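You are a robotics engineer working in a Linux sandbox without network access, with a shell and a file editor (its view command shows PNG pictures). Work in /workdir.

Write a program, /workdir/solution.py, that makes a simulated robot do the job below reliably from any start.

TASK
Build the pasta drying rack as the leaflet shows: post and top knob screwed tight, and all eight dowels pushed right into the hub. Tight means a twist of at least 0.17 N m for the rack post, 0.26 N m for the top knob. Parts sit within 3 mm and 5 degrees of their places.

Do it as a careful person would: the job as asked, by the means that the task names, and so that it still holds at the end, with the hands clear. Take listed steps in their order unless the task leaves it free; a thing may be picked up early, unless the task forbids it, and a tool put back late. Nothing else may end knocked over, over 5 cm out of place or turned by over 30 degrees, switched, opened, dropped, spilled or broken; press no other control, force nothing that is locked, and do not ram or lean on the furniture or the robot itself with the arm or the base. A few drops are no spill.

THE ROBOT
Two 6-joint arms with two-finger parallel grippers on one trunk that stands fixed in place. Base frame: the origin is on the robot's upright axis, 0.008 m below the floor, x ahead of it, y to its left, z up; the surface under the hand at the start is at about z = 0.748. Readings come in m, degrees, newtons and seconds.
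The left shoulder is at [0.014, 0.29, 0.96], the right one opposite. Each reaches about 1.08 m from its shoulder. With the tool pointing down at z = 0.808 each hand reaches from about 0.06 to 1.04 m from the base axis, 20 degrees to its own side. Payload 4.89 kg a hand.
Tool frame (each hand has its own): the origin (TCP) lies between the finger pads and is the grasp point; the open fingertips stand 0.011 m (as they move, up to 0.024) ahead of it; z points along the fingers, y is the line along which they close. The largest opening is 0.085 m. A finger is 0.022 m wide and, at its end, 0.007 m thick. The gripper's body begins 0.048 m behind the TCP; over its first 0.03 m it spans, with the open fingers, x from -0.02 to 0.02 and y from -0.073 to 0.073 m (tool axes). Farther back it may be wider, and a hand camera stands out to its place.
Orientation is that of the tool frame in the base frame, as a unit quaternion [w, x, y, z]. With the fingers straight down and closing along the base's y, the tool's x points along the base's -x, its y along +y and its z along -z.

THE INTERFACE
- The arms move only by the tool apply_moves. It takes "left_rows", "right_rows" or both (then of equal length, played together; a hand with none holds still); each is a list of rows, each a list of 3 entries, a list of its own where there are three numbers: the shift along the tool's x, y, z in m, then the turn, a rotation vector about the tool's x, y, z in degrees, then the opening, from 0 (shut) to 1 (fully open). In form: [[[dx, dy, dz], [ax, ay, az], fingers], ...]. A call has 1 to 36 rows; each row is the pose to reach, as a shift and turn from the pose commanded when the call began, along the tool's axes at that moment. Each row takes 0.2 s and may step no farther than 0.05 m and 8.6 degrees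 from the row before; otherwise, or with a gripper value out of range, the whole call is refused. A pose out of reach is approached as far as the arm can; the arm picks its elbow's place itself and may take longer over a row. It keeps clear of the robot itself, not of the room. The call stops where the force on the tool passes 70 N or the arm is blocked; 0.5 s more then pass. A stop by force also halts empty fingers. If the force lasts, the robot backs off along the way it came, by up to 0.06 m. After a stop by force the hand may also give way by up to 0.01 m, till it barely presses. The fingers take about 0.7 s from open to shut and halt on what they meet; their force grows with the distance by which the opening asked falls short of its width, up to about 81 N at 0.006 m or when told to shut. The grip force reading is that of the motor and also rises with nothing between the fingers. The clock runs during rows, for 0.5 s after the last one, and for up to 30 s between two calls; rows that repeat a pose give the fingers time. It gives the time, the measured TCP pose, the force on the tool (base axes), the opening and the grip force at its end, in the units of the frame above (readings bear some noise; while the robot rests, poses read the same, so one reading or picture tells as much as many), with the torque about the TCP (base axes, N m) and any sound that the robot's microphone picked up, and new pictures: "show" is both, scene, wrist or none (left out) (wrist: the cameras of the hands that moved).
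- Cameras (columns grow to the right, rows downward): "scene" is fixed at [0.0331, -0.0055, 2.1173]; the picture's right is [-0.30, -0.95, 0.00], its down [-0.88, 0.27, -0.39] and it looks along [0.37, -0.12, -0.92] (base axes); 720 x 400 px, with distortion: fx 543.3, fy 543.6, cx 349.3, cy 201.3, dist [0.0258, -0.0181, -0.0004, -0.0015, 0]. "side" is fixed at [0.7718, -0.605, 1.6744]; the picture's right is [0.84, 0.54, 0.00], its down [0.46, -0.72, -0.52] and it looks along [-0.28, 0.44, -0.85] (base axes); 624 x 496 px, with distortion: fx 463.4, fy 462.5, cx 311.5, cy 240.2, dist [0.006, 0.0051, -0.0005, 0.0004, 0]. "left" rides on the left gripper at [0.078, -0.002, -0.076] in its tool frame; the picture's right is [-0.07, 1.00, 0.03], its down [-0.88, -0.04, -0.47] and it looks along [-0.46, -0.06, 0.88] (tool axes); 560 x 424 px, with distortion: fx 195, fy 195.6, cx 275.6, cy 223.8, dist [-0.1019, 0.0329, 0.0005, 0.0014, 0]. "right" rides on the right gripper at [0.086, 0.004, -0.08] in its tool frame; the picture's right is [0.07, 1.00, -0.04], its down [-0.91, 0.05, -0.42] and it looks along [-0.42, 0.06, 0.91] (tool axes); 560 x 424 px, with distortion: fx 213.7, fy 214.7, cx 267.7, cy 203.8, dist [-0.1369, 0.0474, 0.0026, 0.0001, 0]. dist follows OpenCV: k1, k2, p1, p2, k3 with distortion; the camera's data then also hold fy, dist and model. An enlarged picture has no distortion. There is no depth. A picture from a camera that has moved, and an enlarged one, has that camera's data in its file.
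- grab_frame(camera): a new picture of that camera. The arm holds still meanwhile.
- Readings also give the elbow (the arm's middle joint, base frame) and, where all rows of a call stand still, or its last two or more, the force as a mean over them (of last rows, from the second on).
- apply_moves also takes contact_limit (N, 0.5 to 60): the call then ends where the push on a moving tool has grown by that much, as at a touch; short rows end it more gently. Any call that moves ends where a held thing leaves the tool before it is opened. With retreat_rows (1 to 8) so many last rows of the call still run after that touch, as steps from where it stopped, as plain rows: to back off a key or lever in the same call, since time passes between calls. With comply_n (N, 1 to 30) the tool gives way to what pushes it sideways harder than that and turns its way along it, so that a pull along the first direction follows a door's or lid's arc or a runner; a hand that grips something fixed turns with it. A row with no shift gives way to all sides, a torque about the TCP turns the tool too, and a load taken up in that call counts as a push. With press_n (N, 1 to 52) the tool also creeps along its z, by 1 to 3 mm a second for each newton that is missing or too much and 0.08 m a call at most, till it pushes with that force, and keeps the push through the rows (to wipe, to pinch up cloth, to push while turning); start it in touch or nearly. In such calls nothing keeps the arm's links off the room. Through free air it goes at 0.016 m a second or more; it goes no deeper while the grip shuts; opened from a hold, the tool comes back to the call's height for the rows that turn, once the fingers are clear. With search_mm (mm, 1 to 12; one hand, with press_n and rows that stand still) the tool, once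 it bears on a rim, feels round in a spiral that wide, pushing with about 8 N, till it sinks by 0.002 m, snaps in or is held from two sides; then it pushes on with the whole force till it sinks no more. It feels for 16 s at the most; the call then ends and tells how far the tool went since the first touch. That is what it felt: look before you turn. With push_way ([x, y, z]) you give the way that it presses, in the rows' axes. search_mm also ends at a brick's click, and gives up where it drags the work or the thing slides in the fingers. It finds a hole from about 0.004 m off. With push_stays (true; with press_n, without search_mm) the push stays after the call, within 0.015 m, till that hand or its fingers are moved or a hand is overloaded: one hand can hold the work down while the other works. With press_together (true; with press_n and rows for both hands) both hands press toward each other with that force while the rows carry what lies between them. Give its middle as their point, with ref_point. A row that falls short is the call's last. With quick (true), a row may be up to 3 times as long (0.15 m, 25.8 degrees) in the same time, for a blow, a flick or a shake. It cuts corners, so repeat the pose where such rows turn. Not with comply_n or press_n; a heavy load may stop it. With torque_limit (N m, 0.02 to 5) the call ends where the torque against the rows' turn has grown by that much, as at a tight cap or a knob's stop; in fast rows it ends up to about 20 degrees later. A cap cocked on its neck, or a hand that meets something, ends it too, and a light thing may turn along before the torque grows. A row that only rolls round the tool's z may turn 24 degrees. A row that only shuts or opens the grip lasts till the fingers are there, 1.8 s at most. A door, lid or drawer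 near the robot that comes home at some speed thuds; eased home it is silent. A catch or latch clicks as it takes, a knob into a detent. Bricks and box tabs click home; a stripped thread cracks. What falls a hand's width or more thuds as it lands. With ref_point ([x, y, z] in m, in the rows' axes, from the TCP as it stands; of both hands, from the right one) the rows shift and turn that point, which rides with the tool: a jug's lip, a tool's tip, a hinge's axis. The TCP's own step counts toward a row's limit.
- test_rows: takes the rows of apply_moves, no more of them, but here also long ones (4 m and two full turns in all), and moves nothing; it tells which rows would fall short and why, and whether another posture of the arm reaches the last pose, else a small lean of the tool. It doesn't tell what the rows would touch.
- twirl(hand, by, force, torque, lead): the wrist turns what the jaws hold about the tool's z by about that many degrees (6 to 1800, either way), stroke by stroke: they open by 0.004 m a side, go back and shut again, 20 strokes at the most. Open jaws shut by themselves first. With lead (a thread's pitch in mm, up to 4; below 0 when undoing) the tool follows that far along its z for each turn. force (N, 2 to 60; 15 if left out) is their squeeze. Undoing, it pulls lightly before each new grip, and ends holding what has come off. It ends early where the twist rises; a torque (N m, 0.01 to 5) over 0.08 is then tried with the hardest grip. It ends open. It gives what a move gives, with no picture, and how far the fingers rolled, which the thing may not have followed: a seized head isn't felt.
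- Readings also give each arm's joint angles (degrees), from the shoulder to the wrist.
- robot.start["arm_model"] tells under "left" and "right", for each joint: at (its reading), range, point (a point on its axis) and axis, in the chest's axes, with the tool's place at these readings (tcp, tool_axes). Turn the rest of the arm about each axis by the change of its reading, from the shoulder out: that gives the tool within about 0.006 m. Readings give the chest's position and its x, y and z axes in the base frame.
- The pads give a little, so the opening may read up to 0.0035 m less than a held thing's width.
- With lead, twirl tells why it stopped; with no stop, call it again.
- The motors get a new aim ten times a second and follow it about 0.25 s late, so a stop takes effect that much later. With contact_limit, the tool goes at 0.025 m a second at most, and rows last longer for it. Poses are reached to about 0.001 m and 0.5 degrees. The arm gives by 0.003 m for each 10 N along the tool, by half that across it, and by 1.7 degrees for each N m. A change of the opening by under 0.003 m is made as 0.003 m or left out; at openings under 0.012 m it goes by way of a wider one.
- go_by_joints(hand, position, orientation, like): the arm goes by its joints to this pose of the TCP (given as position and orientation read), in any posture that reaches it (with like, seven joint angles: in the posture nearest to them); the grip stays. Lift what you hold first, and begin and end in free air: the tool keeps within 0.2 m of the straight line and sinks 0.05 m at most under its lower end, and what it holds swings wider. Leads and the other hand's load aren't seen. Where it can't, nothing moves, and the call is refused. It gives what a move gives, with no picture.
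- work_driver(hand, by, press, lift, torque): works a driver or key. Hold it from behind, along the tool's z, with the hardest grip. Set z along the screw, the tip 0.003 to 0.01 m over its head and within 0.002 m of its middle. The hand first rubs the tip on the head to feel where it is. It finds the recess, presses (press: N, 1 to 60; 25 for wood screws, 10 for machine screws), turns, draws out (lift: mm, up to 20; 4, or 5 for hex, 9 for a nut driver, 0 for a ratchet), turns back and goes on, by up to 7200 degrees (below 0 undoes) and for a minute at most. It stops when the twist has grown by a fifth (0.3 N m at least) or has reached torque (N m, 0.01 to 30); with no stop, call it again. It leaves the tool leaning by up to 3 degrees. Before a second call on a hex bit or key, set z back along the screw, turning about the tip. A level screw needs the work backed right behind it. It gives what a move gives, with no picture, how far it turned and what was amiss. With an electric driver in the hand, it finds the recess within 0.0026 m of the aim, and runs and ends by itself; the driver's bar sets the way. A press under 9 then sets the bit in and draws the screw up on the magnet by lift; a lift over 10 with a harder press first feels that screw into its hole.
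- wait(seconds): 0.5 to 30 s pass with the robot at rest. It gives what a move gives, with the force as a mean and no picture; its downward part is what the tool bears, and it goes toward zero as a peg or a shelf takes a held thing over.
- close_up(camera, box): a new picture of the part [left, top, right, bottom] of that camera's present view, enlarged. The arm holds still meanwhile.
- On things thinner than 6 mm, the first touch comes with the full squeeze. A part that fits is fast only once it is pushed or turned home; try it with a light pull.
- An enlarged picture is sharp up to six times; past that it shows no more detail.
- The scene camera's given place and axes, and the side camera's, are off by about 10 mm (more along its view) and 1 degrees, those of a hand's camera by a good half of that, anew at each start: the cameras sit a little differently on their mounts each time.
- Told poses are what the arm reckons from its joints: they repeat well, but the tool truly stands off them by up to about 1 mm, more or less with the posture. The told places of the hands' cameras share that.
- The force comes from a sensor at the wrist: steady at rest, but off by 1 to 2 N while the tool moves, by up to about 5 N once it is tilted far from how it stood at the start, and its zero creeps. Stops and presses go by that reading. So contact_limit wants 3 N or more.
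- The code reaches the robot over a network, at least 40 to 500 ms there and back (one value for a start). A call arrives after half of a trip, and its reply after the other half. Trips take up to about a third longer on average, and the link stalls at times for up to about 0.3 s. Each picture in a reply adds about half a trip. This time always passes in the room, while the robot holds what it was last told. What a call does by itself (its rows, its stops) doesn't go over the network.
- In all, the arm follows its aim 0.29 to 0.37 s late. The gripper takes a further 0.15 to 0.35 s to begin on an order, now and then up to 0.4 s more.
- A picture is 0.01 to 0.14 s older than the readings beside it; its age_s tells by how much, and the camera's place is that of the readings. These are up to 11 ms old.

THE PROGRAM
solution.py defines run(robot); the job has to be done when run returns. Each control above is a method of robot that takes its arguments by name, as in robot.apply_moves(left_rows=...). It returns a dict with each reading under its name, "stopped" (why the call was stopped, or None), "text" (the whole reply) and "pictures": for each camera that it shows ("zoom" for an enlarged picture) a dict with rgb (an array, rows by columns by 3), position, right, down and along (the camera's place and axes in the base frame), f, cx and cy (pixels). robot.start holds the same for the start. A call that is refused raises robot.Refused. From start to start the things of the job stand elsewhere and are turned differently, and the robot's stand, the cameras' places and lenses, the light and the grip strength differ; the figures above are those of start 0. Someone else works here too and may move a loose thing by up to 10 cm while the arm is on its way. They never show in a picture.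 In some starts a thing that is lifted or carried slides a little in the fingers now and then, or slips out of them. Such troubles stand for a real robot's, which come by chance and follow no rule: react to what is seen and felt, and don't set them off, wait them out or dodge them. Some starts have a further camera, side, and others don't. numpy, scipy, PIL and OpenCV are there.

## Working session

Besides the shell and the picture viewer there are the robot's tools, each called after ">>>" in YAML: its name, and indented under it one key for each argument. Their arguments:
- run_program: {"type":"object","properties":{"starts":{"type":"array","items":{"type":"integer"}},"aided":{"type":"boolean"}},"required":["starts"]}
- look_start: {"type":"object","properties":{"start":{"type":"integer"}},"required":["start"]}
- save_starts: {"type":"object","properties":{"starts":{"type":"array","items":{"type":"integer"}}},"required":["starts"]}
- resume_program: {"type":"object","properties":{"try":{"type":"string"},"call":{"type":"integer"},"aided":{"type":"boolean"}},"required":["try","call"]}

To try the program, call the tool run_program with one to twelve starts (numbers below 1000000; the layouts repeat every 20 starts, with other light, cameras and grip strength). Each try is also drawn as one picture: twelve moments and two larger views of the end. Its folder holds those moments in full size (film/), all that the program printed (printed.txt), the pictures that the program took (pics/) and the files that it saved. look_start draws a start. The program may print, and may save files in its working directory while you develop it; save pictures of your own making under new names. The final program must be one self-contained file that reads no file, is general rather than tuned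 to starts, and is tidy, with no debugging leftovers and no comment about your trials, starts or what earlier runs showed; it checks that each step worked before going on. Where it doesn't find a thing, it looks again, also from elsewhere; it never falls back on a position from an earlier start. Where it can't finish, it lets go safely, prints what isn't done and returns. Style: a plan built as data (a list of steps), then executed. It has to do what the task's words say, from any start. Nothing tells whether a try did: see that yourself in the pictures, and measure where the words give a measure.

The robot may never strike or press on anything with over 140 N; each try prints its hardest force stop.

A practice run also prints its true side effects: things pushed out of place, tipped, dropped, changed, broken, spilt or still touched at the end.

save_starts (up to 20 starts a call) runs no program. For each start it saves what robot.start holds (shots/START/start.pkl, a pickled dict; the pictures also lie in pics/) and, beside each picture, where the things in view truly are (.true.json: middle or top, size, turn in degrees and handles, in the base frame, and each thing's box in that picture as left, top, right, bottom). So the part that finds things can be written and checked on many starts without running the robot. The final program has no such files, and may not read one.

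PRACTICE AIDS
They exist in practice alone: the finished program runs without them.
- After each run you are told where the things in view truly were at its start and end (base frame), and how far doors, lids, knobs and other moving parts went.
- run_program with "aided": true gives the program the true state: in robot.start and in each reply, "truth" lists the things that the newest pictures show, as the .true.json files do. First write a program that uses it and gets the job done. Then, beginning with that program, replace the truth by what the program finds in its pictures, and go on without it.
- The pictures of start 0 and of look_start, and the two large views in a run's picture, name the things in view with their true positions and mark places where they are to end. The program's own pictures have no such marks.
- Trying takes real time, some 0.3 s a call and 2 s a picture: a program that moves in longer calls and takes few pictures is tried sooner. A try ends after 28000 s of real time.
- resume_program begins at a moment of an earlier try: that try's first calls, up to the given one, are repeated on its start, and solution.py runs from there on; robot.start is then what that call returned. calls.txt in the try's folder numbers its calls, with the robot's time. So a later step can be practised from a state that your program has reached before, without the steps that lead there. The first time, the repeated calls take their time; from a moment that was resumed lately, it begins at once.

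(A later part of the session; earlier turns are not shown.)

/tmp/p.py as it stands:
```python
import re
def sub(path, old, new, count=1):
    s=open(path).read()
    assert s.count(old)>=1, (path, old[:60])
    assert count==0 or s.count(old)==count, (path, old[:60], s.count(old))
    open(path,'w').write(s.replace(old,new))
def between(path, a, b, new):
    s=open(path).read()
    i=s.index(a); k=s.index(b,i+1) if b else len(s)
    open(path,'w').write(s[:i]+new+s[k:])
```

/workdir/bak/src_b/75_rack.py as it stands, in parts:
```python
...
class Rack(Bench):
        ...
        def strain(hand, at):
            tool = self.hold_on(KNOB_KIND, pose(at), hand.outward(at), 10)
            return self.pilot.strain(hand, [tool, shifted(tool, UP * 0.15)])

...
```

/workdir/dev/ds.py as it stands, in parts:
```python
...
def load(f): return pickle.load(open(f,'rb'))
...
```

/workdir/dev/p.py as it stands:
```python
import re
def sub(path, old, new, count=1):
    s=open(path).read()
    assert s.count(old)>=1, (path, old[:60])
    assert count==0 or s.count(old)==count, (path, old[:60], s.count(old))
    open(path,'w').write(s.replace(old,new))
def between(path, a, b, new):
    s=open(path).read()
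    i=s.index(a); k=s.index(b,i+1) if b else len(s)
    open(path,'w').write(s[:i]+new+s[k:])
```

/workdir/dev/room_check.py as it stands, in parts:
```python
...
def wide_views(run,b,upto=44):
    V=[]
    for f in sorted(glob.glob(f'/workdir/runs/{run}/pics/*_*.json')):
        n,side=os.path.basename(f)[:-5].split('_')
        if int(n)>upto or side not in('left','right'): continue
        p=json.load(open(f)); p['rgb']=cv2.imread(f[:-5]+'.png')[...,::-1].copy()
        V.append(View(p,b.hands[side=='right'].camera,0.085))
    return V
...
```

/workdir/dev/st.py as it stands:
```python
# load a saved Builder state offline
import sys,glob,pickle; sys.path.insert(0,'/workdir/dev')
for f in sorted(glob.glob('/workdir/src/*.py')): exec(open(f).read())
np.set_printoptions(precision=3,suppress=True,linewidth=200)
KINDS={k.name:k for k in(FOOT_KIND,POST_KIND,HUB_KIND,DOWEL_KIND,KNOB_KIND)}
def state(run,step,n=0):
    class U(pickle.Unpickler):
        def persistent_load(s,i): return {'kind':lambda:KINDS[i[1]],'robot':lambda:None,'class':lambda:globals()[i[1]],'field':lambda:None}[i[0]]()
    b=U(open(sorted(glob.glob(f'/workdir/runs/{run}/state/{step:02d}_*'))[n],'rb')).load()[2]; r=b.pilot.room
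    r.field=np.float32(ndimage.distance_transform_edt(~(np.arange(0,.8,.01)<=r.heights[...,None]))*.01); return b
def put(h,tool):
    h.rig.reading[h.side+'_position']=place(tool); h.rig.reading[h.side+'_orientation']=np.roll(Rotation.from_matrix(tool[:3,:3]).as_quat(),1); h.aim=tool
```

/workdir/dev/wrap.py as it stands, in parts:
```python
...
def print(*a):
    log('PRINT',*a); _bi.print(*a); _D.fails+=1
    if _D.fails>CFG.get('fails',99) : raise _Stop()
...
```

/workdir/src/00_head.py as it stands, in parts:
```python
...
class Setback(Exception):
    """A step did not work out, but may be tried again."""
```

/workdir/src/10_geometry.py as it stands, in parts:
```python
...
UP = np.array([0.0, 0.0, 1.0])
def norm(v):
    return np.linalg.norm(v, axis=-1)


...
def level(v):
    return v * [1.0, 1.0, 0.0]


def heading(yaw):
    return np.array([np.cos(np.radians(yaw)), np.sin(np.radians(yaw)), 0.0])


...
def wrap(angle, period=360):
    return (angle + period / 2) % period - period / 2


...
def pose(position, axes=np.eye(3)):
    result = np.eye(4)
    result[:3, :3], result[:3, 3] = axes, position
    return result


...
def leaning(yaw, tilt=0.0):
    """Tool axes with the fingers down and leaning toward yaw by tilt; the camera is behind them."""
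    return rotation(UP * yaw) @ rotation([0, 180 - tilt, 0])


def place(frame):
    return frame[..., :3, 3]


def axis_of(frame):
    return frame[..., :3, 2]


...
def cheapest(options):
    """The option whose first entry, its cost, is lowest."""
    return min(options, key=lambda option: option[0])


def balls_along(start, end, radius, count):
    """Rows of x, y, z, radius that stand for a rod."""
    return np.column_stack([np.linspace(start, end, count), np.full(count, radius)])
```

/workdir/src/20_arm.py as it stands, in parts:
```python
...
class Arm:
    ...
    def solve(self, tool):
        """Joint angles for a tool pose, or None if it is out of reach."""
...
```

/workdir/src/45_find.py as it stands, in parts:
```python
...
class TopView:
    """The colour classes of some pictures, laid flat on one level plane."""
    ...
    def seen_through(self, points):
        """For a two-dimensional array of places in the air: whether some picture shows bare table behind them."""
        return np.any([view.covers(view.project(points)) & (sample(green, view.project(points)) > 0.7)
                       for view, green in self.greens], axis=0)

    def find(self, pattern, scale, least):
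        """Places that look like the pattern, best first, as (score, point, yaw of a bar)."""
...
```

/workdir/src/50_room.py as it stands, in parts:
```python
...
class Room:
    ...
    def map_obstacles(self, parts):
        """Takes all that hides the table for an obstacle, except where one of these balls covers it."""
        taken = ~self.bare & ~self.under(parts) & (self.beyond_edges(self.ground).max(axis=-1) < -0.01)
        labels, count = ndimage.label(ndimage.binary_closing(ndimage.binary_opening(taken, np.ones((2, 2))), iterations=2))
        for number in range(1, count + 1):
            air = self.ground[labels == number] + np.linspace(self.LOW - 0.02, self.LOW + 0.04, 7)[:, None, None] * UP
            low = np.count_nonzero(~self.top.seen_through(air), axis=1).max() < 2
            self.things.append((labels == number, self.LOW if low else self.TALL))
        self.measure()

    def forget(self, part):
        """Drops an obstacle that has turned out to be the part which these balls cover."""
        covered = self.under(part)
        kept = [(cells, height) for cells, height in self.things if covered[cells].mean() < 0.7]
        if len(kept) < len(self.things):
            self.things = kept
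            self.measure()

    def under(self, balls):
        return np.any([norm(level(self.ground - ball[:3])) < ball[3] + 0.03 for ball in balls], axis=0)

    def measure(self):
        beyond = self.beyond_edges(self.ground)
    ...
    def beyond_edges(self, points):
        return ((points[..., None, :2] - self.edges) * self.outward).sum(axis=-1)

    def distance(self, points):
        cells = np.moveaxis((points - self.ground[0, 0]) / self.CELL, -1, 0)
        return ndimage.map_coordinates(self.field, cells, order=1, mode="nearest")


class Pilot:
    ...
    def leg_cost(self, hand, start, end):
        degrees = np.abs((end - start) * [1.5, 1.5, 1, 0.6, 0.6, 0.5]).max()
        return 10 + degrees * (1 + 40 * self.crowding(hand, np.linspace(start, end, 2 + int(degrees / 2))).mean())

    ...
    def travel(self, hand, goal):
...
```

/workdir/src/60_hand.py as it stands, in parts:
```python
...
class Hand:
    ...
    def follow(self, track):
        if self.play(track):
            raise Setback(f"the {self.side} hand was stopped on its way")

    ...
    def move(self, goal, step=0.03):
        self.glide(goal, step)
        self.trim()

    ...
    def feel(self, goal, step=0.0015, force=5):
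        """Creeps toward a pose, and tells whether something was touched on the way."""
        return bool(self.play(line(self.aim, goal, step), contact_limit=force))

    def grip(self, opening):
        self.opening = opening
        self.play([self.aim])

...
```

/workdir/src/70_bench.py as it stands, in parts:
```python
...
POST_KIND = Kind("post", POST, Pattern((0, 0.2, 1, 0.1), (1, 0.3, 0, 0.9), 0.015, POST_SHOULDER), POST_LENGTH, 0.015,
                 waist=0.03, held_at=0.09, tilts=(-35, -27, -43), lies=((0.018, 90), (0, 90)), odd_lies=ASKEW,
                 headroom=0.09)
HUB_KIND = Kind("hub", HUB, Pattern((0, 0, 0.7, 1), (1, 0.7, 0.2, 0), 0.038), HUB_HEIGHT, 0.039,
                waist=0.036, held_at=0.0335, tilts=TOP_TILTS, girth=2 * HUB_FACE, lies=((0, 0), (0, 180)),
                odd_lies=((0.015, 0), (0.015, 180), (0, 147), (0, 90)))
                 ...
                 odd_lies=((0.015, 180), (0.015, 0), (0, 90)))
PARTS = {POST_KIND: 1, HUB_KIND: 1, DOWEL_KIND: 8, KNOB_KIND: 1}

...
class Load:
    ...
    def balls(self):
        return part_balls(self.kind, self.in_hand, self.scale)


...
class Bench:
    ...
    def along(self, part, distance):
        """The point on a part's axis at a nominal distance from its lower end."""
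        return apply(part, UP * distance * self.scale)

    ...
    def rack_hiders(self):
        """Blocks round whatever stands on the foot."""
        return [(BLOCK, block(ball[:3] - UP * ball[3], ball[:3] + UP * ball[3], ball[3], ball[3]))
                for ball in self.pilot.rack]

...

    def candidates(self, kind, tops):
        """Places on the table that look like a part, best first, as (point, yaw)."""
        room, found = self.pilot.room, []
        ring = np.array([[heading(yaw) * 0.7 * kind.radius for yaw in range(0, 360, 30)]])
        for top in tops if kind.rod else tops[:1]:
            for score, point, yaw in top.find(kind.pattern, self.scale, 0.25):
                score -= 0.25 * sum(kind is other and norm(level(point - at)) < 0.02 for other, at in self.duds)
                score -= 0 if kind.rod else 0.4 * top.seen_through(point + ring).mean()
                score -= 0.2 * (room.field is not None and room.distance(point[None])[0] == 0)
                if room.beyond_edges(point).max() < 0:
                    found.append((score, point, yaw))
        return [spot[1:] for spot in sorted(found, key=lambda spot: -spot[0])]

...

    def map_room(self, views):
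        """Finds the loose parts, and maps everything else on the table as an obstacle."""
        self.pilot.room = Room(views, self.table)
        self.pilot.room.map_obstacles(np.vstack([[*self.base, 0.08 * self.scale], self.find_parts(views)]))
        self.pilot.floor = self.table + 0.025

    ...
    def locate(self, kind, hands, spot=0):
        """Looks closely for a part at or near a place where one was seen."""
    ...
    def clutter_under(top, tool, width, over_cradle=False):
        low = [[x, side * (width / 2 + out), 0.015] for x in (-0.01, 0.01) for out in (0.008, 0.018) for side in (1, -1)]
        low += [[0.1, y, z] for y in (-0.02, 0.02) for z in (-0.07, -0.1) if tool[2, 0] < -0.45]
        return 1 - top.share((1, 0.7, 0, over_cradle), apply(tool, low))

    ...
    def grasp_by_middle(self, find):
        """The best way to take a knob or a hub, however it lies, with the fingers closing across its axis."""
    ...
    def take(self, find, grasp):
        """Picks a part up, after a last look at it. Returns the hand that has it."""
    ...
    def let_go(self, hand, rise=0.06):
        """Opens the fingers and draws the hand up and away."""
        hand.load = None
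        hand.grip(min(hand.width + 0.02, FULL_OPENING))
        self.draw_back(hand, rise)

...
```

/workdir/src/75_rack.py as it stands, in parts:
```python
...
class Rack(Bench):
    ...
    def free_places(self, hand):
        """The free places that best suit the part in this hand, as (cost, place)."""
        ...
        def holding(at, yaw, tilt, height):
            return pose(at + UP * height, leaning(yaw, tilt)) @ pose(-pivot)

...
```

View /workdir/runs/027_start103/peek.png

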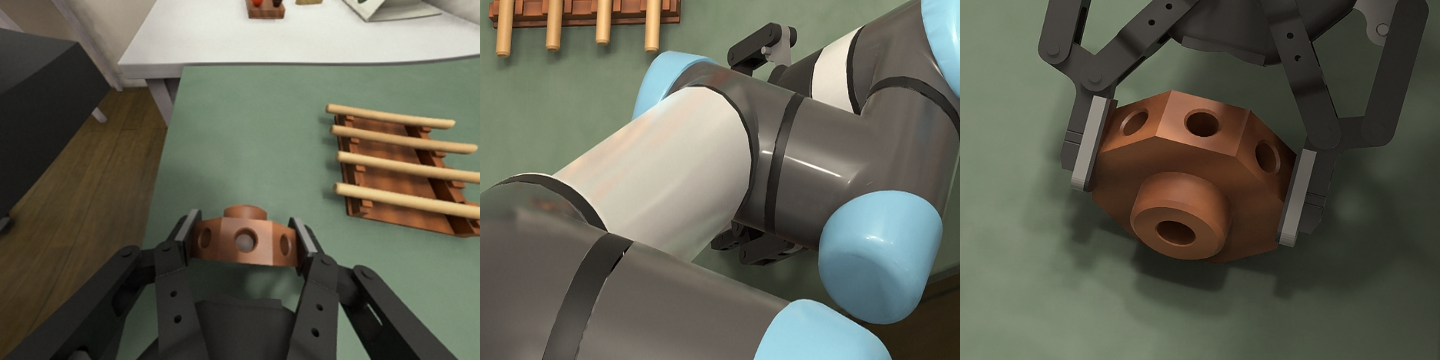

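```bash
cd /workdir && cat > dev/t.py <<'E'
from p import *
f='src/75_rack.py'
between(f,'    def set_out(self','    # -- setting a part on top','''    def holding_over(self, load, at, yaw, tilt, height):
        """The tool pose that has a carried part's middle at this height over a place."""
        return pose(at + UP * height, leaning(yaw, tilt)) @ pose(-self.along(load.in_hand, load.kind.length / 2))

    def set_out(self, find):
        """Stands a knob or a hub upright on a free place, and looks at it again."""
        hand = self.take(find, self.grasp_by_middle(find))
        lean = np.degrees(np.arctan2(*-axis_of(hand.load.in_hand)[::2]))
        options, tilts = [], np.linspace(LEAST_TILT, MOST_TILT, 3) if find.upset else [lean]
        for (cost, at), yaw in itertools.product(self.free_places(hand), range(0, 360, 30)):
            tools = [self.holding_over(hand.load, at, yaw, tilt, height) for height in (0.02, 0.09) for tilt in tilts]
            cost += self.pilot.strain(hand, tools)
            if cost < np.inf:
                cost += 0.005 * self.pilot.leg_cost(hand, hand.angles, hand.arm.solve(tools[-1]))
                options.append((cost + 2 * self.clutter_under(self.pilot.room.top, tools[-1], hand.width), at, yaw))
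        if not options:
            raise Setback(f"there is no free place for the {find.kind.name}")
        _, at, yaw = cheapest(options)
        self.stand_up(hand, functools.partial(self.holding_over, hand.load, at, yaw), lean)
        self.spots[find.kind] = [(at, 0)]
        return self.locate(find.kind, self.hands)

    def stand_up(self, hand, holding, lean):
        """Sets down a part that would be upright with the fingers at lean, tipping it from grip to grip if need be."""
        def landing(lean):
            lands = next(lands for lands in (0, 90, -90, 180) if LEAST_TILT - 12 < wrap(lean - lands) < MOST_TILT + 12)
            return lands, np.clip(wrap(lean - lands), LEAST_TILT, MOST_TILT)

        load, (lands, tilt) = hand.load, landing(lean)
        clear = load.kind.radius + 0.02
        self.pilot.travel(hand, holding(tilt, 0.09))
        hand.feel(holding(tilt, 0.005), 0.004)
        while lands:
            height = self.along(hand.now @ load.in_hand, load.kind.length / 2)[2] - self.table + 0.001
            far, hand.load = LEAST_TILT if lands > 0 else MOST_TILT, None
            hand.grip(load.width + 0.009)
            hand.follow([holding(step, height) for step in np.linspace(tilt, far, 14)])
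            hand.grip(0)
            hand.load, (lands, tilt) = load, landing(lands + far)
            hand.move(holding(far, clear), 0.01)
            hand.follow([holding(step, clear) for step in np.linspace(far, tilt, 16)])
            hand.feel(holding(tilt, 0.005), 0.003)
        self.let_go(hand)

''')
E
python3 dev/t.py; cd dev; python3 - <<'E'
from room_check import *
for run in '023_start105 023_start107 023_start110 023_start116 023_start102 023_start103'.split():
    b=state(run,1); views=wide_views(run,b)
    b.map_room(views); r=b.pilot.room; print(run,{k.name:[tuple((p[:2]*1000).round().astype(int).tolist()) for p,*_ in s] for k,s in b.spots.items() if k.name!='dowel'})
    for cells,h in r.things:
        if cells.sum()<300:
            air = r.ground[cells] + np.linspace(.12,.22,11)[:, None, None] * UP
            print('  ',r.ground[cells].mean(0)[:2].round(2),cells.sum(),(~r.top.seen_through(air)).sum(1))
    if run.endswith('105'):
        i,k=np.rint((np.array([.776,-.229])-r.ground[0,0,:2])/.01).astype(int); print((r.top.classes[i-4:i+7,k-5:k+5,0]*10).astype(int))
E
```

```text
023_start105 {'post': [(526, 30)], 'hub': [(784, -230)], 'knob': [(586, -100)]}
   [ 0.89 -0.11] 43 [ 4 12 17 22 22 25 30 35 39 43 43]
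[[9 9 9 9 9 9 9 9 9 9]
 [9 9 9 9 9 9 9 9 9 9]
 [8 8 8 6 0 0 0 7 9 9]
 [8 8 6 0 0 0 0 0 7 9]
 [6 6 6 0 0 0 0 0 6 8]
 [6 6 5 1 0 0 0 0 5 8]
 [7 5 5 2 0 0 0 4 5 8]
 [7 5 5 2 2 1 4 4 5 8]
 [7 6 6 3 4 4 4 4 4 8]
 [7 7 7 4 6 4 4 4 5 8]
 [7 7 4 8 6 6 4 4 5 5]]
023_start107 {'post': [(512, 158)], 'hub': [(626, 258)], 'knob': [(822, -26)]}
   [ 0.76 -0.28] 69 [16 12  7  4  0  0  0  0  0  0  1]
023_start110 {'post': [(592, -80)], 'hub': [(652, 92)], 'knob': [(766, -178)]}
   [ 0.66 -0.31] 68 [0 0 0 0 0 1 2 5 7 9 9]
   [ 1.15 -0.26] 210 [201 200 202 203 204 206 209 210 210 210 210]
   [ 1.11 -0.46] 43 [38 43 43 43 43 43 43 43 43 43 43]
023_start116 {'post': [(554, 14)], 'hub': [(584, 282)], 'knob': [(838, 38)]}
   [0.44 0.57] 35 [27 26 25 23 20 20 18 16 15 15 16]
   [ 0.93 -0.4 ] 77 [ 0  3 11 20 29 33 41 52 67 76 77]
023_start102 {'post': [(438, -246)], 'hub': [(506, -22)], 'knob': [(610, -464)]}
   [ 0.52 -0.77] 82 [65 65 67 71 74 76 78 79 82 82 82]
   [ 0.81 -0.6 ] 218 [192 192 196 199 202 207 208 213 216 218 218]
023_start103 {'post': [(478, 64)], 'hub': [(654, 260)], 'knob': [(658, -144)]}
   [ 0.47 -0.49] 51 [29 29 28 30 30 33 31 30 31 28 26]
```

```bash
cd /workdir && cat > dev/t.py <<'E'
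from p import *
f='src/50_room.py'
between(f,'        for number in range(1, count + 1):','    def forget','''        self.things = [(cells, self.height_over(self.ground[cells])) for cells in (labels == n + 1 for n in range(count))]
        self.measure()

    def height_over(self, ground):
        """A thing counts as low if it is clear glass, or if the table has been seen through the air above it."""
        for heights in ((0.03, 0.06, 0.09), (self.LOW + 0.015, self.LOW + 0.03)):
            if np.count_nonzero(~self.top.seen_through(np.array([ground + UP * height for height in heights]))) < 3:
                return self.LOW
        return self.TALL

''')
f='src/70_bench.py'
sub(f,'PARTS = {POST_KIND: 1, HUB_KIND: 1,','PARTS = {HUB_KIND: 1, POST_KIND: 1,')
between(f,'    def candidates(self','    def map_room','''    def candidates(self, kind, tops, others):
        """Places on the table that look like a part, best first, as (point, yaw). The balls others cover other parts."""
        room, found = self.pilot.room, []
        ring = np.array([[heading(yaw) * 0.7 * kind.radius for yaw in range(0, 360, 30)]])
        for top in tops if kind.rod else tops[:1]:
            for score, point, yaw in top.find(kind.pattern, self.scale, 0.25):
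                score -= 0.25 * sum(kind is other and norm(level(point - at)) < 0.02 for other, at in self.duds)
                score -= 0 if kind.rod else 0.4 * top.seen_through(point + ring).mean()
                score -= 0.25 * (overhung(point, others) or room.field is not None and room.distance(point[None])[0] == 0)
                if room.beyond_edges(point).max() < 0:
                    found.append((score, point, yaw))
        return [spot[1:] for spot in sorted(found, key=lambda spot: -spot[0])]

    def find_parts(self, views):
        """Notes where the loose parts seem to be, and returns balls that cover them."""
        tops = [TopView(views, [0.68, 0, self.table + height], (0.5, 0.9), 0.002, self.rack_hiders())
                for height in (0.024, 0.008)]
        taken = np.empty((0, 4))
        for kind, count in self.wanted.items():
            self.spots[kind], first = [], len(taken)
            for point, yaw in self.candidates(kind, tops, taken) if count else []:
                if len(self.spots[kind]) < count and not overhung(point, taken[first:]):
                    self.spots[kind].append((point, yaw))
                    half = heading(yaw) * self.scale * (kind.length - kind.pattern.length / 2) * kind.rod
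                    taken = np.vstack([taken, balls_along(point - half, point + half, kind.radius + 0.005, 31)])
        return taken

''')
sub('src/50_room.py','''    def under(self, balls):
        return np.any([norm(level(self.ground - ball[:3])) < ball[3] + 0.03 for ball in balls], axis=0)

''','')
sub('src/50_room.py','~self.under(parts)','~overhung(self.ground, parts, 0.03)')
sub('src/50_room.py','self.under(part)','overhung(self.ground, part, 0.03)')
open('src/10_geometry.py','a').write('''
def overhung(points, balls, margin=0.0):
    """Whether points lie straight under or over one of the balls."""
    return np.any([norm(level(points - ball[:3])) < ball[3] + margin for ball in balls], axis=0)

''')
E
python3 dev/t.py; tail -12 src/10_geometry.py; cd dev; python3 room_check.py 023_start110 023_start105 023_start107 023_start116 | cut -c1-330
```

```text
    return min(options, key=lambda option: option[0])


def balls_along(start, end, radius, count):
    """Rows of x, y, z, radius that stand for a rod."""
    return np.column_stack([np.linspace(start, end, count), np.full(count, radius)])


def overhung(points, balls, margin=0.0):
    """Whether points lie straight under or over one of the balls."""
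    return np.any([norm(level(points - ball[:3])) < ball[3] + margin for ball in balls], axis=0)

023_start110 10 11.5s [((0.97, -0.89), [0.29]), ((0.74, 0.92), [0.29]), ((0.66, -0.31), [0.29]), ((1.01, 0.22), [0.29]), ((1.16, -0.26), [0.29]), ((1.11, -0.46), [0.29])]
023_start105 9 11.5s [((0.76, -0.89), [0.29]), ((0.8, 0.93), [0.29]), ((0.8, -0.23), [0.29]), ((0.89, -0.11), [0.29]), ((0.95, 0.24), [0.29])]
023_start107 9 12.2s [((0.92, -0.83), [0.29]), ((0.71, 0.99), [0.29]), ((0.76, -0.28), [0.16]), ((0.93, 0.41), [0.29])]
023_start116 10 11.5s [((0.44, 0.57), [0.29]), ((0.91, -0.85), [0.29]), ((0.74, 0.97), [0.29]), ((0.95, 0.41), [0.29]), ((0.93, -0.4), [0.16])]
```

```bash
cd /workdir; wc -l src/*; cat src/00_head.py src/10_geometry.py src/20_arm.py
```

```text
    32 src/00_head.py
   113 src/10_geometry.py
    84 src/20_arm.py
    51 src/30_view.py
   142 src/40_fit.py
    44 src/42_shapes.py
   124 src/45_find.py
   149 src/50_room.py
   152 src/60_hand.py
   471 src/70_bench.py
   350 src/75_rack.py
   261 src/80_dowels.py
   144 src/90_plan.py
  2117 total
"""Builds the pasta drying rack: post, hub, eight dowels and top knob, in the leaflet's order.

Lengths are in metres and angles in degrees. A pose is a 4x4 matrix in the base frame. A part's own z runs
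along its axis, from its lower (or leading) end. Part sizes are nominal and are scaled by what the cameras measure.
"""
import functools
import itertools
from dataclasses import dataclass, field
from typing import NamedTuple

import cv2
import numpy as np
from scipy import ndimage
from scipy.sparse.csgraph import dijkstra
from scipy.spatial.distance import cdist
from scipy.spatial.transform import Rotation

TABLE_GUESS = 0.745     # height of the table until it is measured
FULL_OPENING = 0.085
MAX_ROWS = 36
ARM_GIVE = 0.0004       # metres for each newton
WRIST_GIVE = 1.7        # degrees for each N m
MOST_PUSH = 60          # newtons on a dowel
DOWEL_DROOP = 0.6       # degrees by which a dowel sinks in its hole's play
SNUG = 0.11             # N m at which a thread is taken to have run down
FOOT_GRIP = 0.27        # N m from which on the foot may turn on the table
TOO_AWKWARD = 12        # strain beyond which a posture is not used


class Setback(Exception):
    """A step did not work out, but may be tried again."""


# ---------------------------------------------------------------- geometry

UP = np.array([0.0, 0.0, 1.0])


def norm(v):
    return np.linalg.norm(v, axis=-1)


def unit(v):
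    return v / np.maximum(norm(v), 1e-12)[..., None]


def level(v):
    return v * [1.0, 1.0, 0.0]


def heading(yaw):
    return np.array([np.cos(np.radians(yaw)), np.sin(np.radians(yaw)), 0.0])


def bearing(v):
    return np.degrees(np.arctan2(v[1], v[0]))


def wrap(angle, period=360):
    return (angle + period / 2) % period - period / 2


def rotation(vector):
    return Rotation.from_rotvec(vector, degrees=True).as_matrix()


def rotation_vector(matrix):
    return Rotation.from_matrix(matrix[..., :3, :3]).as_rotvec(degrees=True)


def swing(a, b):
    """Rotation vector of the shortest turn that takes direction a to direction b."""
    axis = np.cross(a, b)
    return unit(axis) * np.degrees(np.arctan2(norm(axis), a @ b))


def pose(position, axes=np.eye(3)):
    result = np.eye(4)
    result[:3, :3], result[:3, 3] = axes, position
    return result


def axes_along(z, x):
    """Axes with the given z, and with x as near to the given one as can be."""
    z = unit(z)
    x = unit(x - z * (x @ z))
    return np.column_stack([x, np.cross(z, x), z])


def leaning(yaw, tilt=0.0):
    """Tool axes with the fingers down and leaning toward yaw by tilt; the camera is behind them."""
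    return rotation(UP * yaw) @ rotation([0, 180 - tilt, 0])


def place(frame):
    return frame[..., :3, 3]


def axis_of(frame):
    return frame[..., :3, 2]


def inverse(frame):
    return np.linalg.inv(frame)


def apply(frame, points):
    return np.asarray(points, float) @ frame[:3, :3].T + frame[:3, 3]


def shifted(frame, by):
    return pose(by) @ frame


def turned(frame, vector, about):
    return pose(about, rotation(vector)) @ pose(-about) @ frame


def nudge(change):
    """Pose for a shift (first three numbers) and a rotation vector (next three)."""
    return pose(change[:3], rotation(change[3:6]))


def line(start, end, step=0.04, fewest=1):
    """Evenly spaced poses from start (left out) to end."""
    shift, turn = place(end) - place(start), rotation_vector(inverse(start) @ end)
    count = int(np.ceil(max(norm(shift) / step, norm(turn) / 8, fewest)))
    return [pose(place(start) + shift * t, start[:3, :3] @ rotation(turn * t))
            for t in np.arange(1, count + 1) / count]


def cheapest(options):
    """The option whose first entry, its cost, is lowest."""
    return min(options, key=lambda option: option[0])


def balls_along(start, end, radius, count):
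    """Rows of x, y, z, radius that stand for a rod."""
    return np.column_stack([np.linspace(start, end, count), np.full(count, radius)])


def overhung(points, balls, margin=0.0):
    """Whether points lie straight under or over one of the balls."""
    return np.any([norm(level(points - ball[:3])) < ball[3] + margin for ball in balls], axis=0)


# ---------------------------------------------------------------- arm model

class Arm:
    """Closed-form kinematics of one arm, elbow up, and a ball model of its bulk."""

    JOINTS = [0, 1, 3, 4, 5, 6]
    LINK_RADII = [0.065] * 5 + [0.06] + [0.05] * 5 + [0.055, 0.06, 0.055, 0.055, 0.055, 0.045]

    def __init__(self, model, chest):
        points, axes = (np.array(model[key], float)[self.JOINTS] for key in ("point", "axis"))
        self.mirror = np.array([1.0, np.sign(axes[0, 2]), 1.0])
        self.base = chest + points[0]
        self.upper = norm(np.cross(points[2] - points[1], axes[1]))
        self.fore = norm(np.cross(points[3] - points[2], axes[1]))
        self.offset = abs((points[4] - points[0]) @ axes[1])
        self.wrist = abs((points[5] - points[4]) @ axes[4])
        self.tool = abs((model["tcp"] - points[4]) @ axes[5])
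        self.limits = np.array(model["range"], float)[self.JOINTS] + [4, -4]
        self.limits[2, 0] = 16
        self.limits[4] = 22, 158

    def solve(self, tool):
        """Joint angles for a tool pose, or None if it is out of reach."""
        x, z = tool[:3, 0] * self.mirror, axis_of(tool) * self.mirror
        wrist = (place(tool) - self.base) * self.mirror - self.tool * z
        if norm(wrist[:2]) < 1.5 * self.offset:
            return None
        pan = np.arctan2(wrist[1], wrist[0]) - np.arcsin(self.offset / norm(wrist[:2]))
        out, across = np.array([np.cos(pan), np.sin(pan), 0]), np.array([-np.sin(pan), np.cos(pan), 0])
        dip = np.arctan2(-z @ out, -z[2])
        link = out * np.cos(dip) - UP * np.sin(dip)
        reach, height = (wrist - self.wrist * link) @ out, (wrist - self.wrist * link)[2]
        bend = (reach ** 2 + height ** 2 - self.upper ** 2 - self.fore ** 2) / (2 * self.upper * self.fore)
        if abs(bend) > 1:
            return None
        elbow = np.arccos(bend)
        lift = np.arctan2(reach, height) - np.arctan2(self.fore * np.sin(elbow), self.upper + self.fore * bend)
        roll = np.arctan2(np.cross(x, link) @ z, -link @ x)
        angles = np.degrees([pan, lift, elbow, lift + elbow - dip, np.arccos(np.clip(z @ across, -1, 1)), roll])
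        middle = self.limits.mean(axis=1)
        angles = middle + wrap(angles - middle)
        return angles if self.slack(angles) >= 0 else None

    def slack(self, angles):
        """Degrees left to the nearest joint limit."""
        return min((angles - self.limits[:, 0]).min(), (self.limits[:, 1] - angles).min())

    def forward(self, angles):
        """Tool poses and the centres of the links' balls, for rows of joint angles."""
        pan, lift, elbow, pitch, yaw, roll = np.radians(np.atleast_2d(angles)).T[:, :, None]
        out = np.cos(pan) * [1, 0, 0] + np.sin(pan) * [0, 1, 0]
        across = np.cross(UP, out)
        dip = lift + elbow - pitch
        link = out * np.cos(dip) - UP * np.sin(dip)
        z = across * np.cos(yaw) - (out * np.sin(dip) + UP * np.cos(dip)) * np.sin(yaw)
        x = np.cross(link, z) * np.sin(roll) - link * np.cos(roll)
        bend = self.upper * (out * np.sin(lift) + UP * np.cos(lift))
        fore = self.fore * (out * np.sin(lift + elbow) + UP * np.cos(lift + elbow))
        knuckle = bend + fore + self.offset * across
        wrist = knuckle + self.wrist * link
        centres = [self.offset * across + bend * t for t in np.linspace(0, 1, 5)]
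        centres += [bend + fore * t for t in np.linspace(0, 1, 7)]
        centres += [knuckle - 0.015 * link, knuckle + 0.05 * link, wrist - 0.015 * z, wrist + 0.03 * z, wrist + 0.08 * z]
        x, z, tip = x * self.mirror, z * self.mirror, (wrist + self.tool * z) * self.mirror + self.base
        tools = np.tile(np.eye(4), (len(tip), 1, 1))
        tools[:, :3] = np.stack([x, np.cross(z, x), z, tip], axis=-1)
        return tools, np.stack(centres, axis=1) * self.mirror + self.base

    def balls(self, angles, riders):
        """Centres and radii of the links' balls and of balls that ride with the tool."""
        tools, links = self.forward(angles)
        riding = np.einsum("nij,kj->nki", tools[:, :3, :3], riders[:, :3]) + place(tools)[:, None]
        return np.concatenate([links, riding], axis=1), np.concatenate([self.LINK_RADII, riders[:, 3]])


GRIPPER_BALLS = np.array([[0, 0, -0.125, 0.043], [0, 0, -0.085, 0.04], [0, 0.045, -0.055, 0.028],
                          [0, -0.045, -0.055, 0.028], [0.088, 0, -0.09, 0.03], [-0.045, 0, -0.085, 0.024]])


def finger_balls(opening):
    return np.array([[0, side * (opening / 2 + out), z, radius] for side in (1, -1)
                     for out, z, radius in ((0.012, -0.02, 0.02), (0.003, 0.01, 0.013))])
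```

```bash
cd /workdir; cat src/50_room.py; cat dev/room_check.py; cat dev/mk.sh
```

```text
# ---------------------------------------------------------------- what stands in the way

class Room:
    """Distances to the wall and to whatever else stands on the table."""

    CELL, LOW, TALL = 0.01, 0.16, 0.29

    def __init__(self, views, table):
        self.top = TopView(views, [0.7, 0, table], (0.7, 1.1), self.CELL, mind_glass=True)
        self.ground, self.bare = self.top.points, self.top.classes[..., GREEN] > 0.5
        patches = ndimage.label(ndimage.binary_opening(self.bare, iterations=2))[0]
        if not patches.any():
            raise Setback("the table is not in view")
        cells = np.argwhere(patches == 1 + np.bincount(patches.ravel())[1:].argmax())
        corners = cv2.boxPoints(cv2.minAreaRect(np.float32(cells))) * self.CELL + self.ground[0, 0, :2]
        self.edges = (corners + np.roll(corners, 1, axis=0)) / 2
        self.outward = unit(self.edges - corners.mean(axis=0))
        self.things = []
        self.heights = self.free_places = self.field = None

    def map_obstacles(self, parts):
        """Takes all that hides the table for an obstacle, except where one of these balls covers it."""
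        taken = ~self.bare & ~overhung(self.ground, parts, 0.03) & (self.beyond_edges(self.ground).max(axis=-1) < -0.01)
        labels, count = ndimage.label(ndimage.binary_closing(ndimage.binary_opening(taken, np.ones((2, 2))), iterations=2))
        self.things = [(cells, self.height_over(self.ground[cells])) for cells in (labels == n + 1 for n in range(count))]
        self.measure()

    def height_over(self, ground):
        """A thing counts as low if it is clear glass, or if the table has been seen through the air above it."""
        for heights in ((0.03, 0.06, 0.09), (self.LOW + 0.015, self.LOW + 0.03)):
            if np.count_nonzero(~self.top.seen_through(np.array([ground + UP * height for height in heights]))) < 3:
                return self.LOW
        return self.TALL

    def forget(self, part):
        """Drops an obstacle that has turned out to be the part which these balls cover."""
        covered = overhung(self.ground, part, 0.03)
        kept = [(cells, height) for cells, height in self.things if covered[cells].mean() < 0.7]
        if len(kept) < len(self.things):
            self.things = kept
            self.measure()

    def measure(self):
        beyond = self.beyond_edges(self.ground)
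        self.heights = np.full(self.bare.shape, -1.0)
        for cells, height in self.things:
            covered = ndimage.binary_dilation(cells, iterations=3) if cells.sum() < 300 else cells
            self.heights[covered] = np.maximum(self.heights[covered], height)
        sides = np.abs(self.outward[:, 0]) < 0.7
        self.heights[(beyond[..., sides].max(axis=-1, initial=0) > 0.12) & (self.ground[..., 0] > 0.5)] = self.TALL
        self.heights[beyond[..., self.outward[:, 0].argmax()] > 0.02] = 1.0
        clear = ndimage.distance_transform_edt(self.bare & (self.heights < 0)) * self.CELL
        self.free_places = self.ground[::3, ::3][((clear > 0.05) & (beyond.max(axis=-1) < -0.07))[::3, ::3]]
        solid = np.arange(0, 0.8, self.CELL) <= self.heights[..., None]
        self.field = np.float32(ndimage.distance_transform_edt(~solid) * self.CELL)

    def beyond_edges(self, points):
        return ((points[..., None, :2] - self.edges) * self.outward).sum(axis=-1)

    def distance(self, points):
        cells = np.moveaxis((points - self.ground[0, 0]) / self.CELL, -1, 0)
        return ndimage.map_coordinates(self.field, cells, order=1, mode="nearest")


class Pilot:
    """Judges arm postures by their clearance, and finds clear ways between them."""

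    MARGIN = 0.04

    def __init__(self, rig):
        self.rig, self.room = rig, None
        self.floor = TABLE_GUESS + Room.TALL
        self.rack = np.empty((0, 4))

    def crowding(self, hand, postures, other_at=None, work=None):
        """For each posture: 0 if all is clear, about 1 for each ball that just touches something.

        If the hand is at work on a point, its fingers and what lies close to that point do not count.
        """
        riders, rack, floor = hand.riders, self.rack, self.floor
        if work is not None:
            riders, rack, floor = GRIPPER_BALLS, rack[norm(rack[:, :3] - work) > 0.06], floor - 0.025
        centres, radii = hand.arm.balls(postures, riders)
        other = self.rig.other(hand)
        places, sizes = other.arm.balls(other.angles if other_at is None else other_at, other.riders)
        balls = np.vstack([np.column_stack([places[0], sizes]), rack])
        gaps = [(2, (cdist(centres.reshape(-1, 3), balls[:, :3]) - balls[:, 3]).min(axis=1).reshape(len(centres), -1)),
                (1, np.where(centres[..., 0] > 0.2, centres[..., 2] - floor, 1))]
        if self.room:
            gaps.append((1, self.room.distance(centres)))
        return sum(weight * (np.clip(1 - (gap - radii) / self.MARGIN, 0, 2) ** 3).sum(axis=1) for weight, gap in gaps)

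    def strain(self, hand, tools, other_at=None):
        """How awkward a series of nearby tool poses is; the other arm is taken to be at rest unless given."""
        postures = [hand.arm.solve(tool) for tool in tools]
        if any(posture is None for posture in postures) or np.ptp(postures, axis=0).max() > 170:
            return np.inf
        other_at = self.rig.other(hand).rest_angles if other_at is None else other_at
        crowding = self.crowding(hand, postures, other_at, place(tools[0])).max()
        return crowding + 0.3 * ramp(min(map(hand.arm.slack, postures)), 15, 0) ** 2

    def sweep(self, hand, tools, about):
        """How far, each way, the hand can swing these poses round an upright axis."""
        bearable = min(self.strain(hand, tools), 3) + 0.3
        ends = []
        for way in (-10, 10):
            angle = 0
            while abs(angle) < 330 and self.strain(hand, [turned(tool, UP * turn, about) for tool in tools
                                                          for turn in (angle, angle + way)]) < bearable:
                angle += way
            ends.append(angle)
        return ends

    def leg_cost(self, hand, start, end):
        degrees = np.abs((end - start) * [1.5, 1.5, 1, 0.6, 0.6, 0.5]).max()
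        return 10 + degrees * (1 + 40 * self.crowding(hand, np.linspace(start, end, 2 + int(degrees / 2))).mean())

    def route(self, hand, end):
        """The postures to pass through, from the present one to end."""
        start = hand.angles
        if self.crowding(hand, np.linspace(start, end, 50)).max() < 0.02:
            return [start, end]
        nodes = [start, end]
        for tool, rise in itertools.product(hand.arm.forward(np.linspace(start, end, 3))[0], (0.06, 0.15, 0.27, 0.38)):
            inward = unit(level(hand.arm.base - place(tool)))
            options = [hand.arm.solve(shifted(tool, UP * rise + inward * back)) for back in (0, 0.1, 0.2, 0.3)]
            nodes += [posture for posture in options if posture is not None][:2]
        for tool, (out, rise) in itertools.product(hand.arm.forward([start, end])[0], ((0.1, 0), (0.2, 0), (0.2, 0.25))):
            if len(self.rack) and norm(level(place(tool) - self.rack[0, :3])) < 0.25:
                posture = hand.arm.solve(shifted(tool, UP * rise + unit(level(place(tool) - self.rack[0, :3])) * out))
                nodes += [] if posture is None else [posture]
        costs = np.zeros((len(nodes), len(nodes)))
        for i, k in itertools.combinations(range(len(nodes)), 2):
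            costs[i, k] = self.leg_cost(hand, nodes[i], nodes[k])
        before = dijkstra(costs, directed=False, indices=1, return_predecessors=True)[1]
        order = [0]
        while order[-1] != 1:
            order.append(before[order[-1]])
        return [nodes[i] for i in order]

    def travel(self, hand, goal):
        end = hand.arm.solve(goal)
        if end is None:
            raise Setback(f"a place is out of the {hand.side} hand's reach")
        if np.abs(end - hand.angles).max() > 1:
            hand.follow(hand.track_through(self.route(hand, end)) + [goal])
            hand.trim()

# offline check of the room map on the wide pictures of earlier runs
from st import *
from stats import things
import json,os,time
def wide_views(run,b,upto=44):
    V=[]
    for f in sorted(glob.glob(f'/workdir/runs/{run}/pics/*_*.json')):
        n,side=os.path.basename(f)[:-5].split('_')
        if int(n)>upto or side not in('left','right'): continue
        p=json.load(open(f)); p['rgb']=cv2.imread(f[:-5]+'.png')[...,::-1].copy()
        V.append(View(p,b.hands[side=='right'].camera,0.085))
    return V
if __name__=='__main__':
  ims=[]
  for run in sys.argv[1:]:
    b=state(run,1); s=int(run.split('start')[1]); views=wide_views(run,b)
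    t0=time.time(); b.map_room(views); r=b.pilot.room
    H=r.heights; lab,n=ndimage.label((H>0)&(H<.5))
    print(run,len(views),'%.1fs'%(time.time()-t0),[(tuple((r.ground[0,0,:2]+np.argwhere(lab==k).mean(0)*.01).round(2).tolist()),sorted(set(H[lab==k].round(2).tolist()))) for k in range(1,n+1)])
    im=cv2.cvtColor((r.heights.clip(0,.4)/.4*255).astype(np.uint8),cv2.COLOR_GRAY2BGR)
    for p in r.free_places: im[tuple(np.rint((p-r.ground[0,0])[:2]/.01).astype(int))]=(0,255,0)
    ims.append(im[::-1,::-1])
  while len(ims)%2: ims.append(ims[0]*0)
  cv2.imwrite('/workdir/viz/a.png',cv2.resize(np.vstack([np.hstack(ims[k:k+2]) for k in range(0,len(ims),2)]),None,fx=2,fy=2,interpolation=0))
#!/bin/bash
# usage: mk.sh ["dict(...)" [experiment.py]]   (no args: clean build)
cd /workdir; cat src/*.py > solution.py
if [ -n "$1" ]; then echo "CFG=$1" >> solution.py; cat dev/wrap.py $2 >> solution.py; fi
python3 -c "import solution"
```

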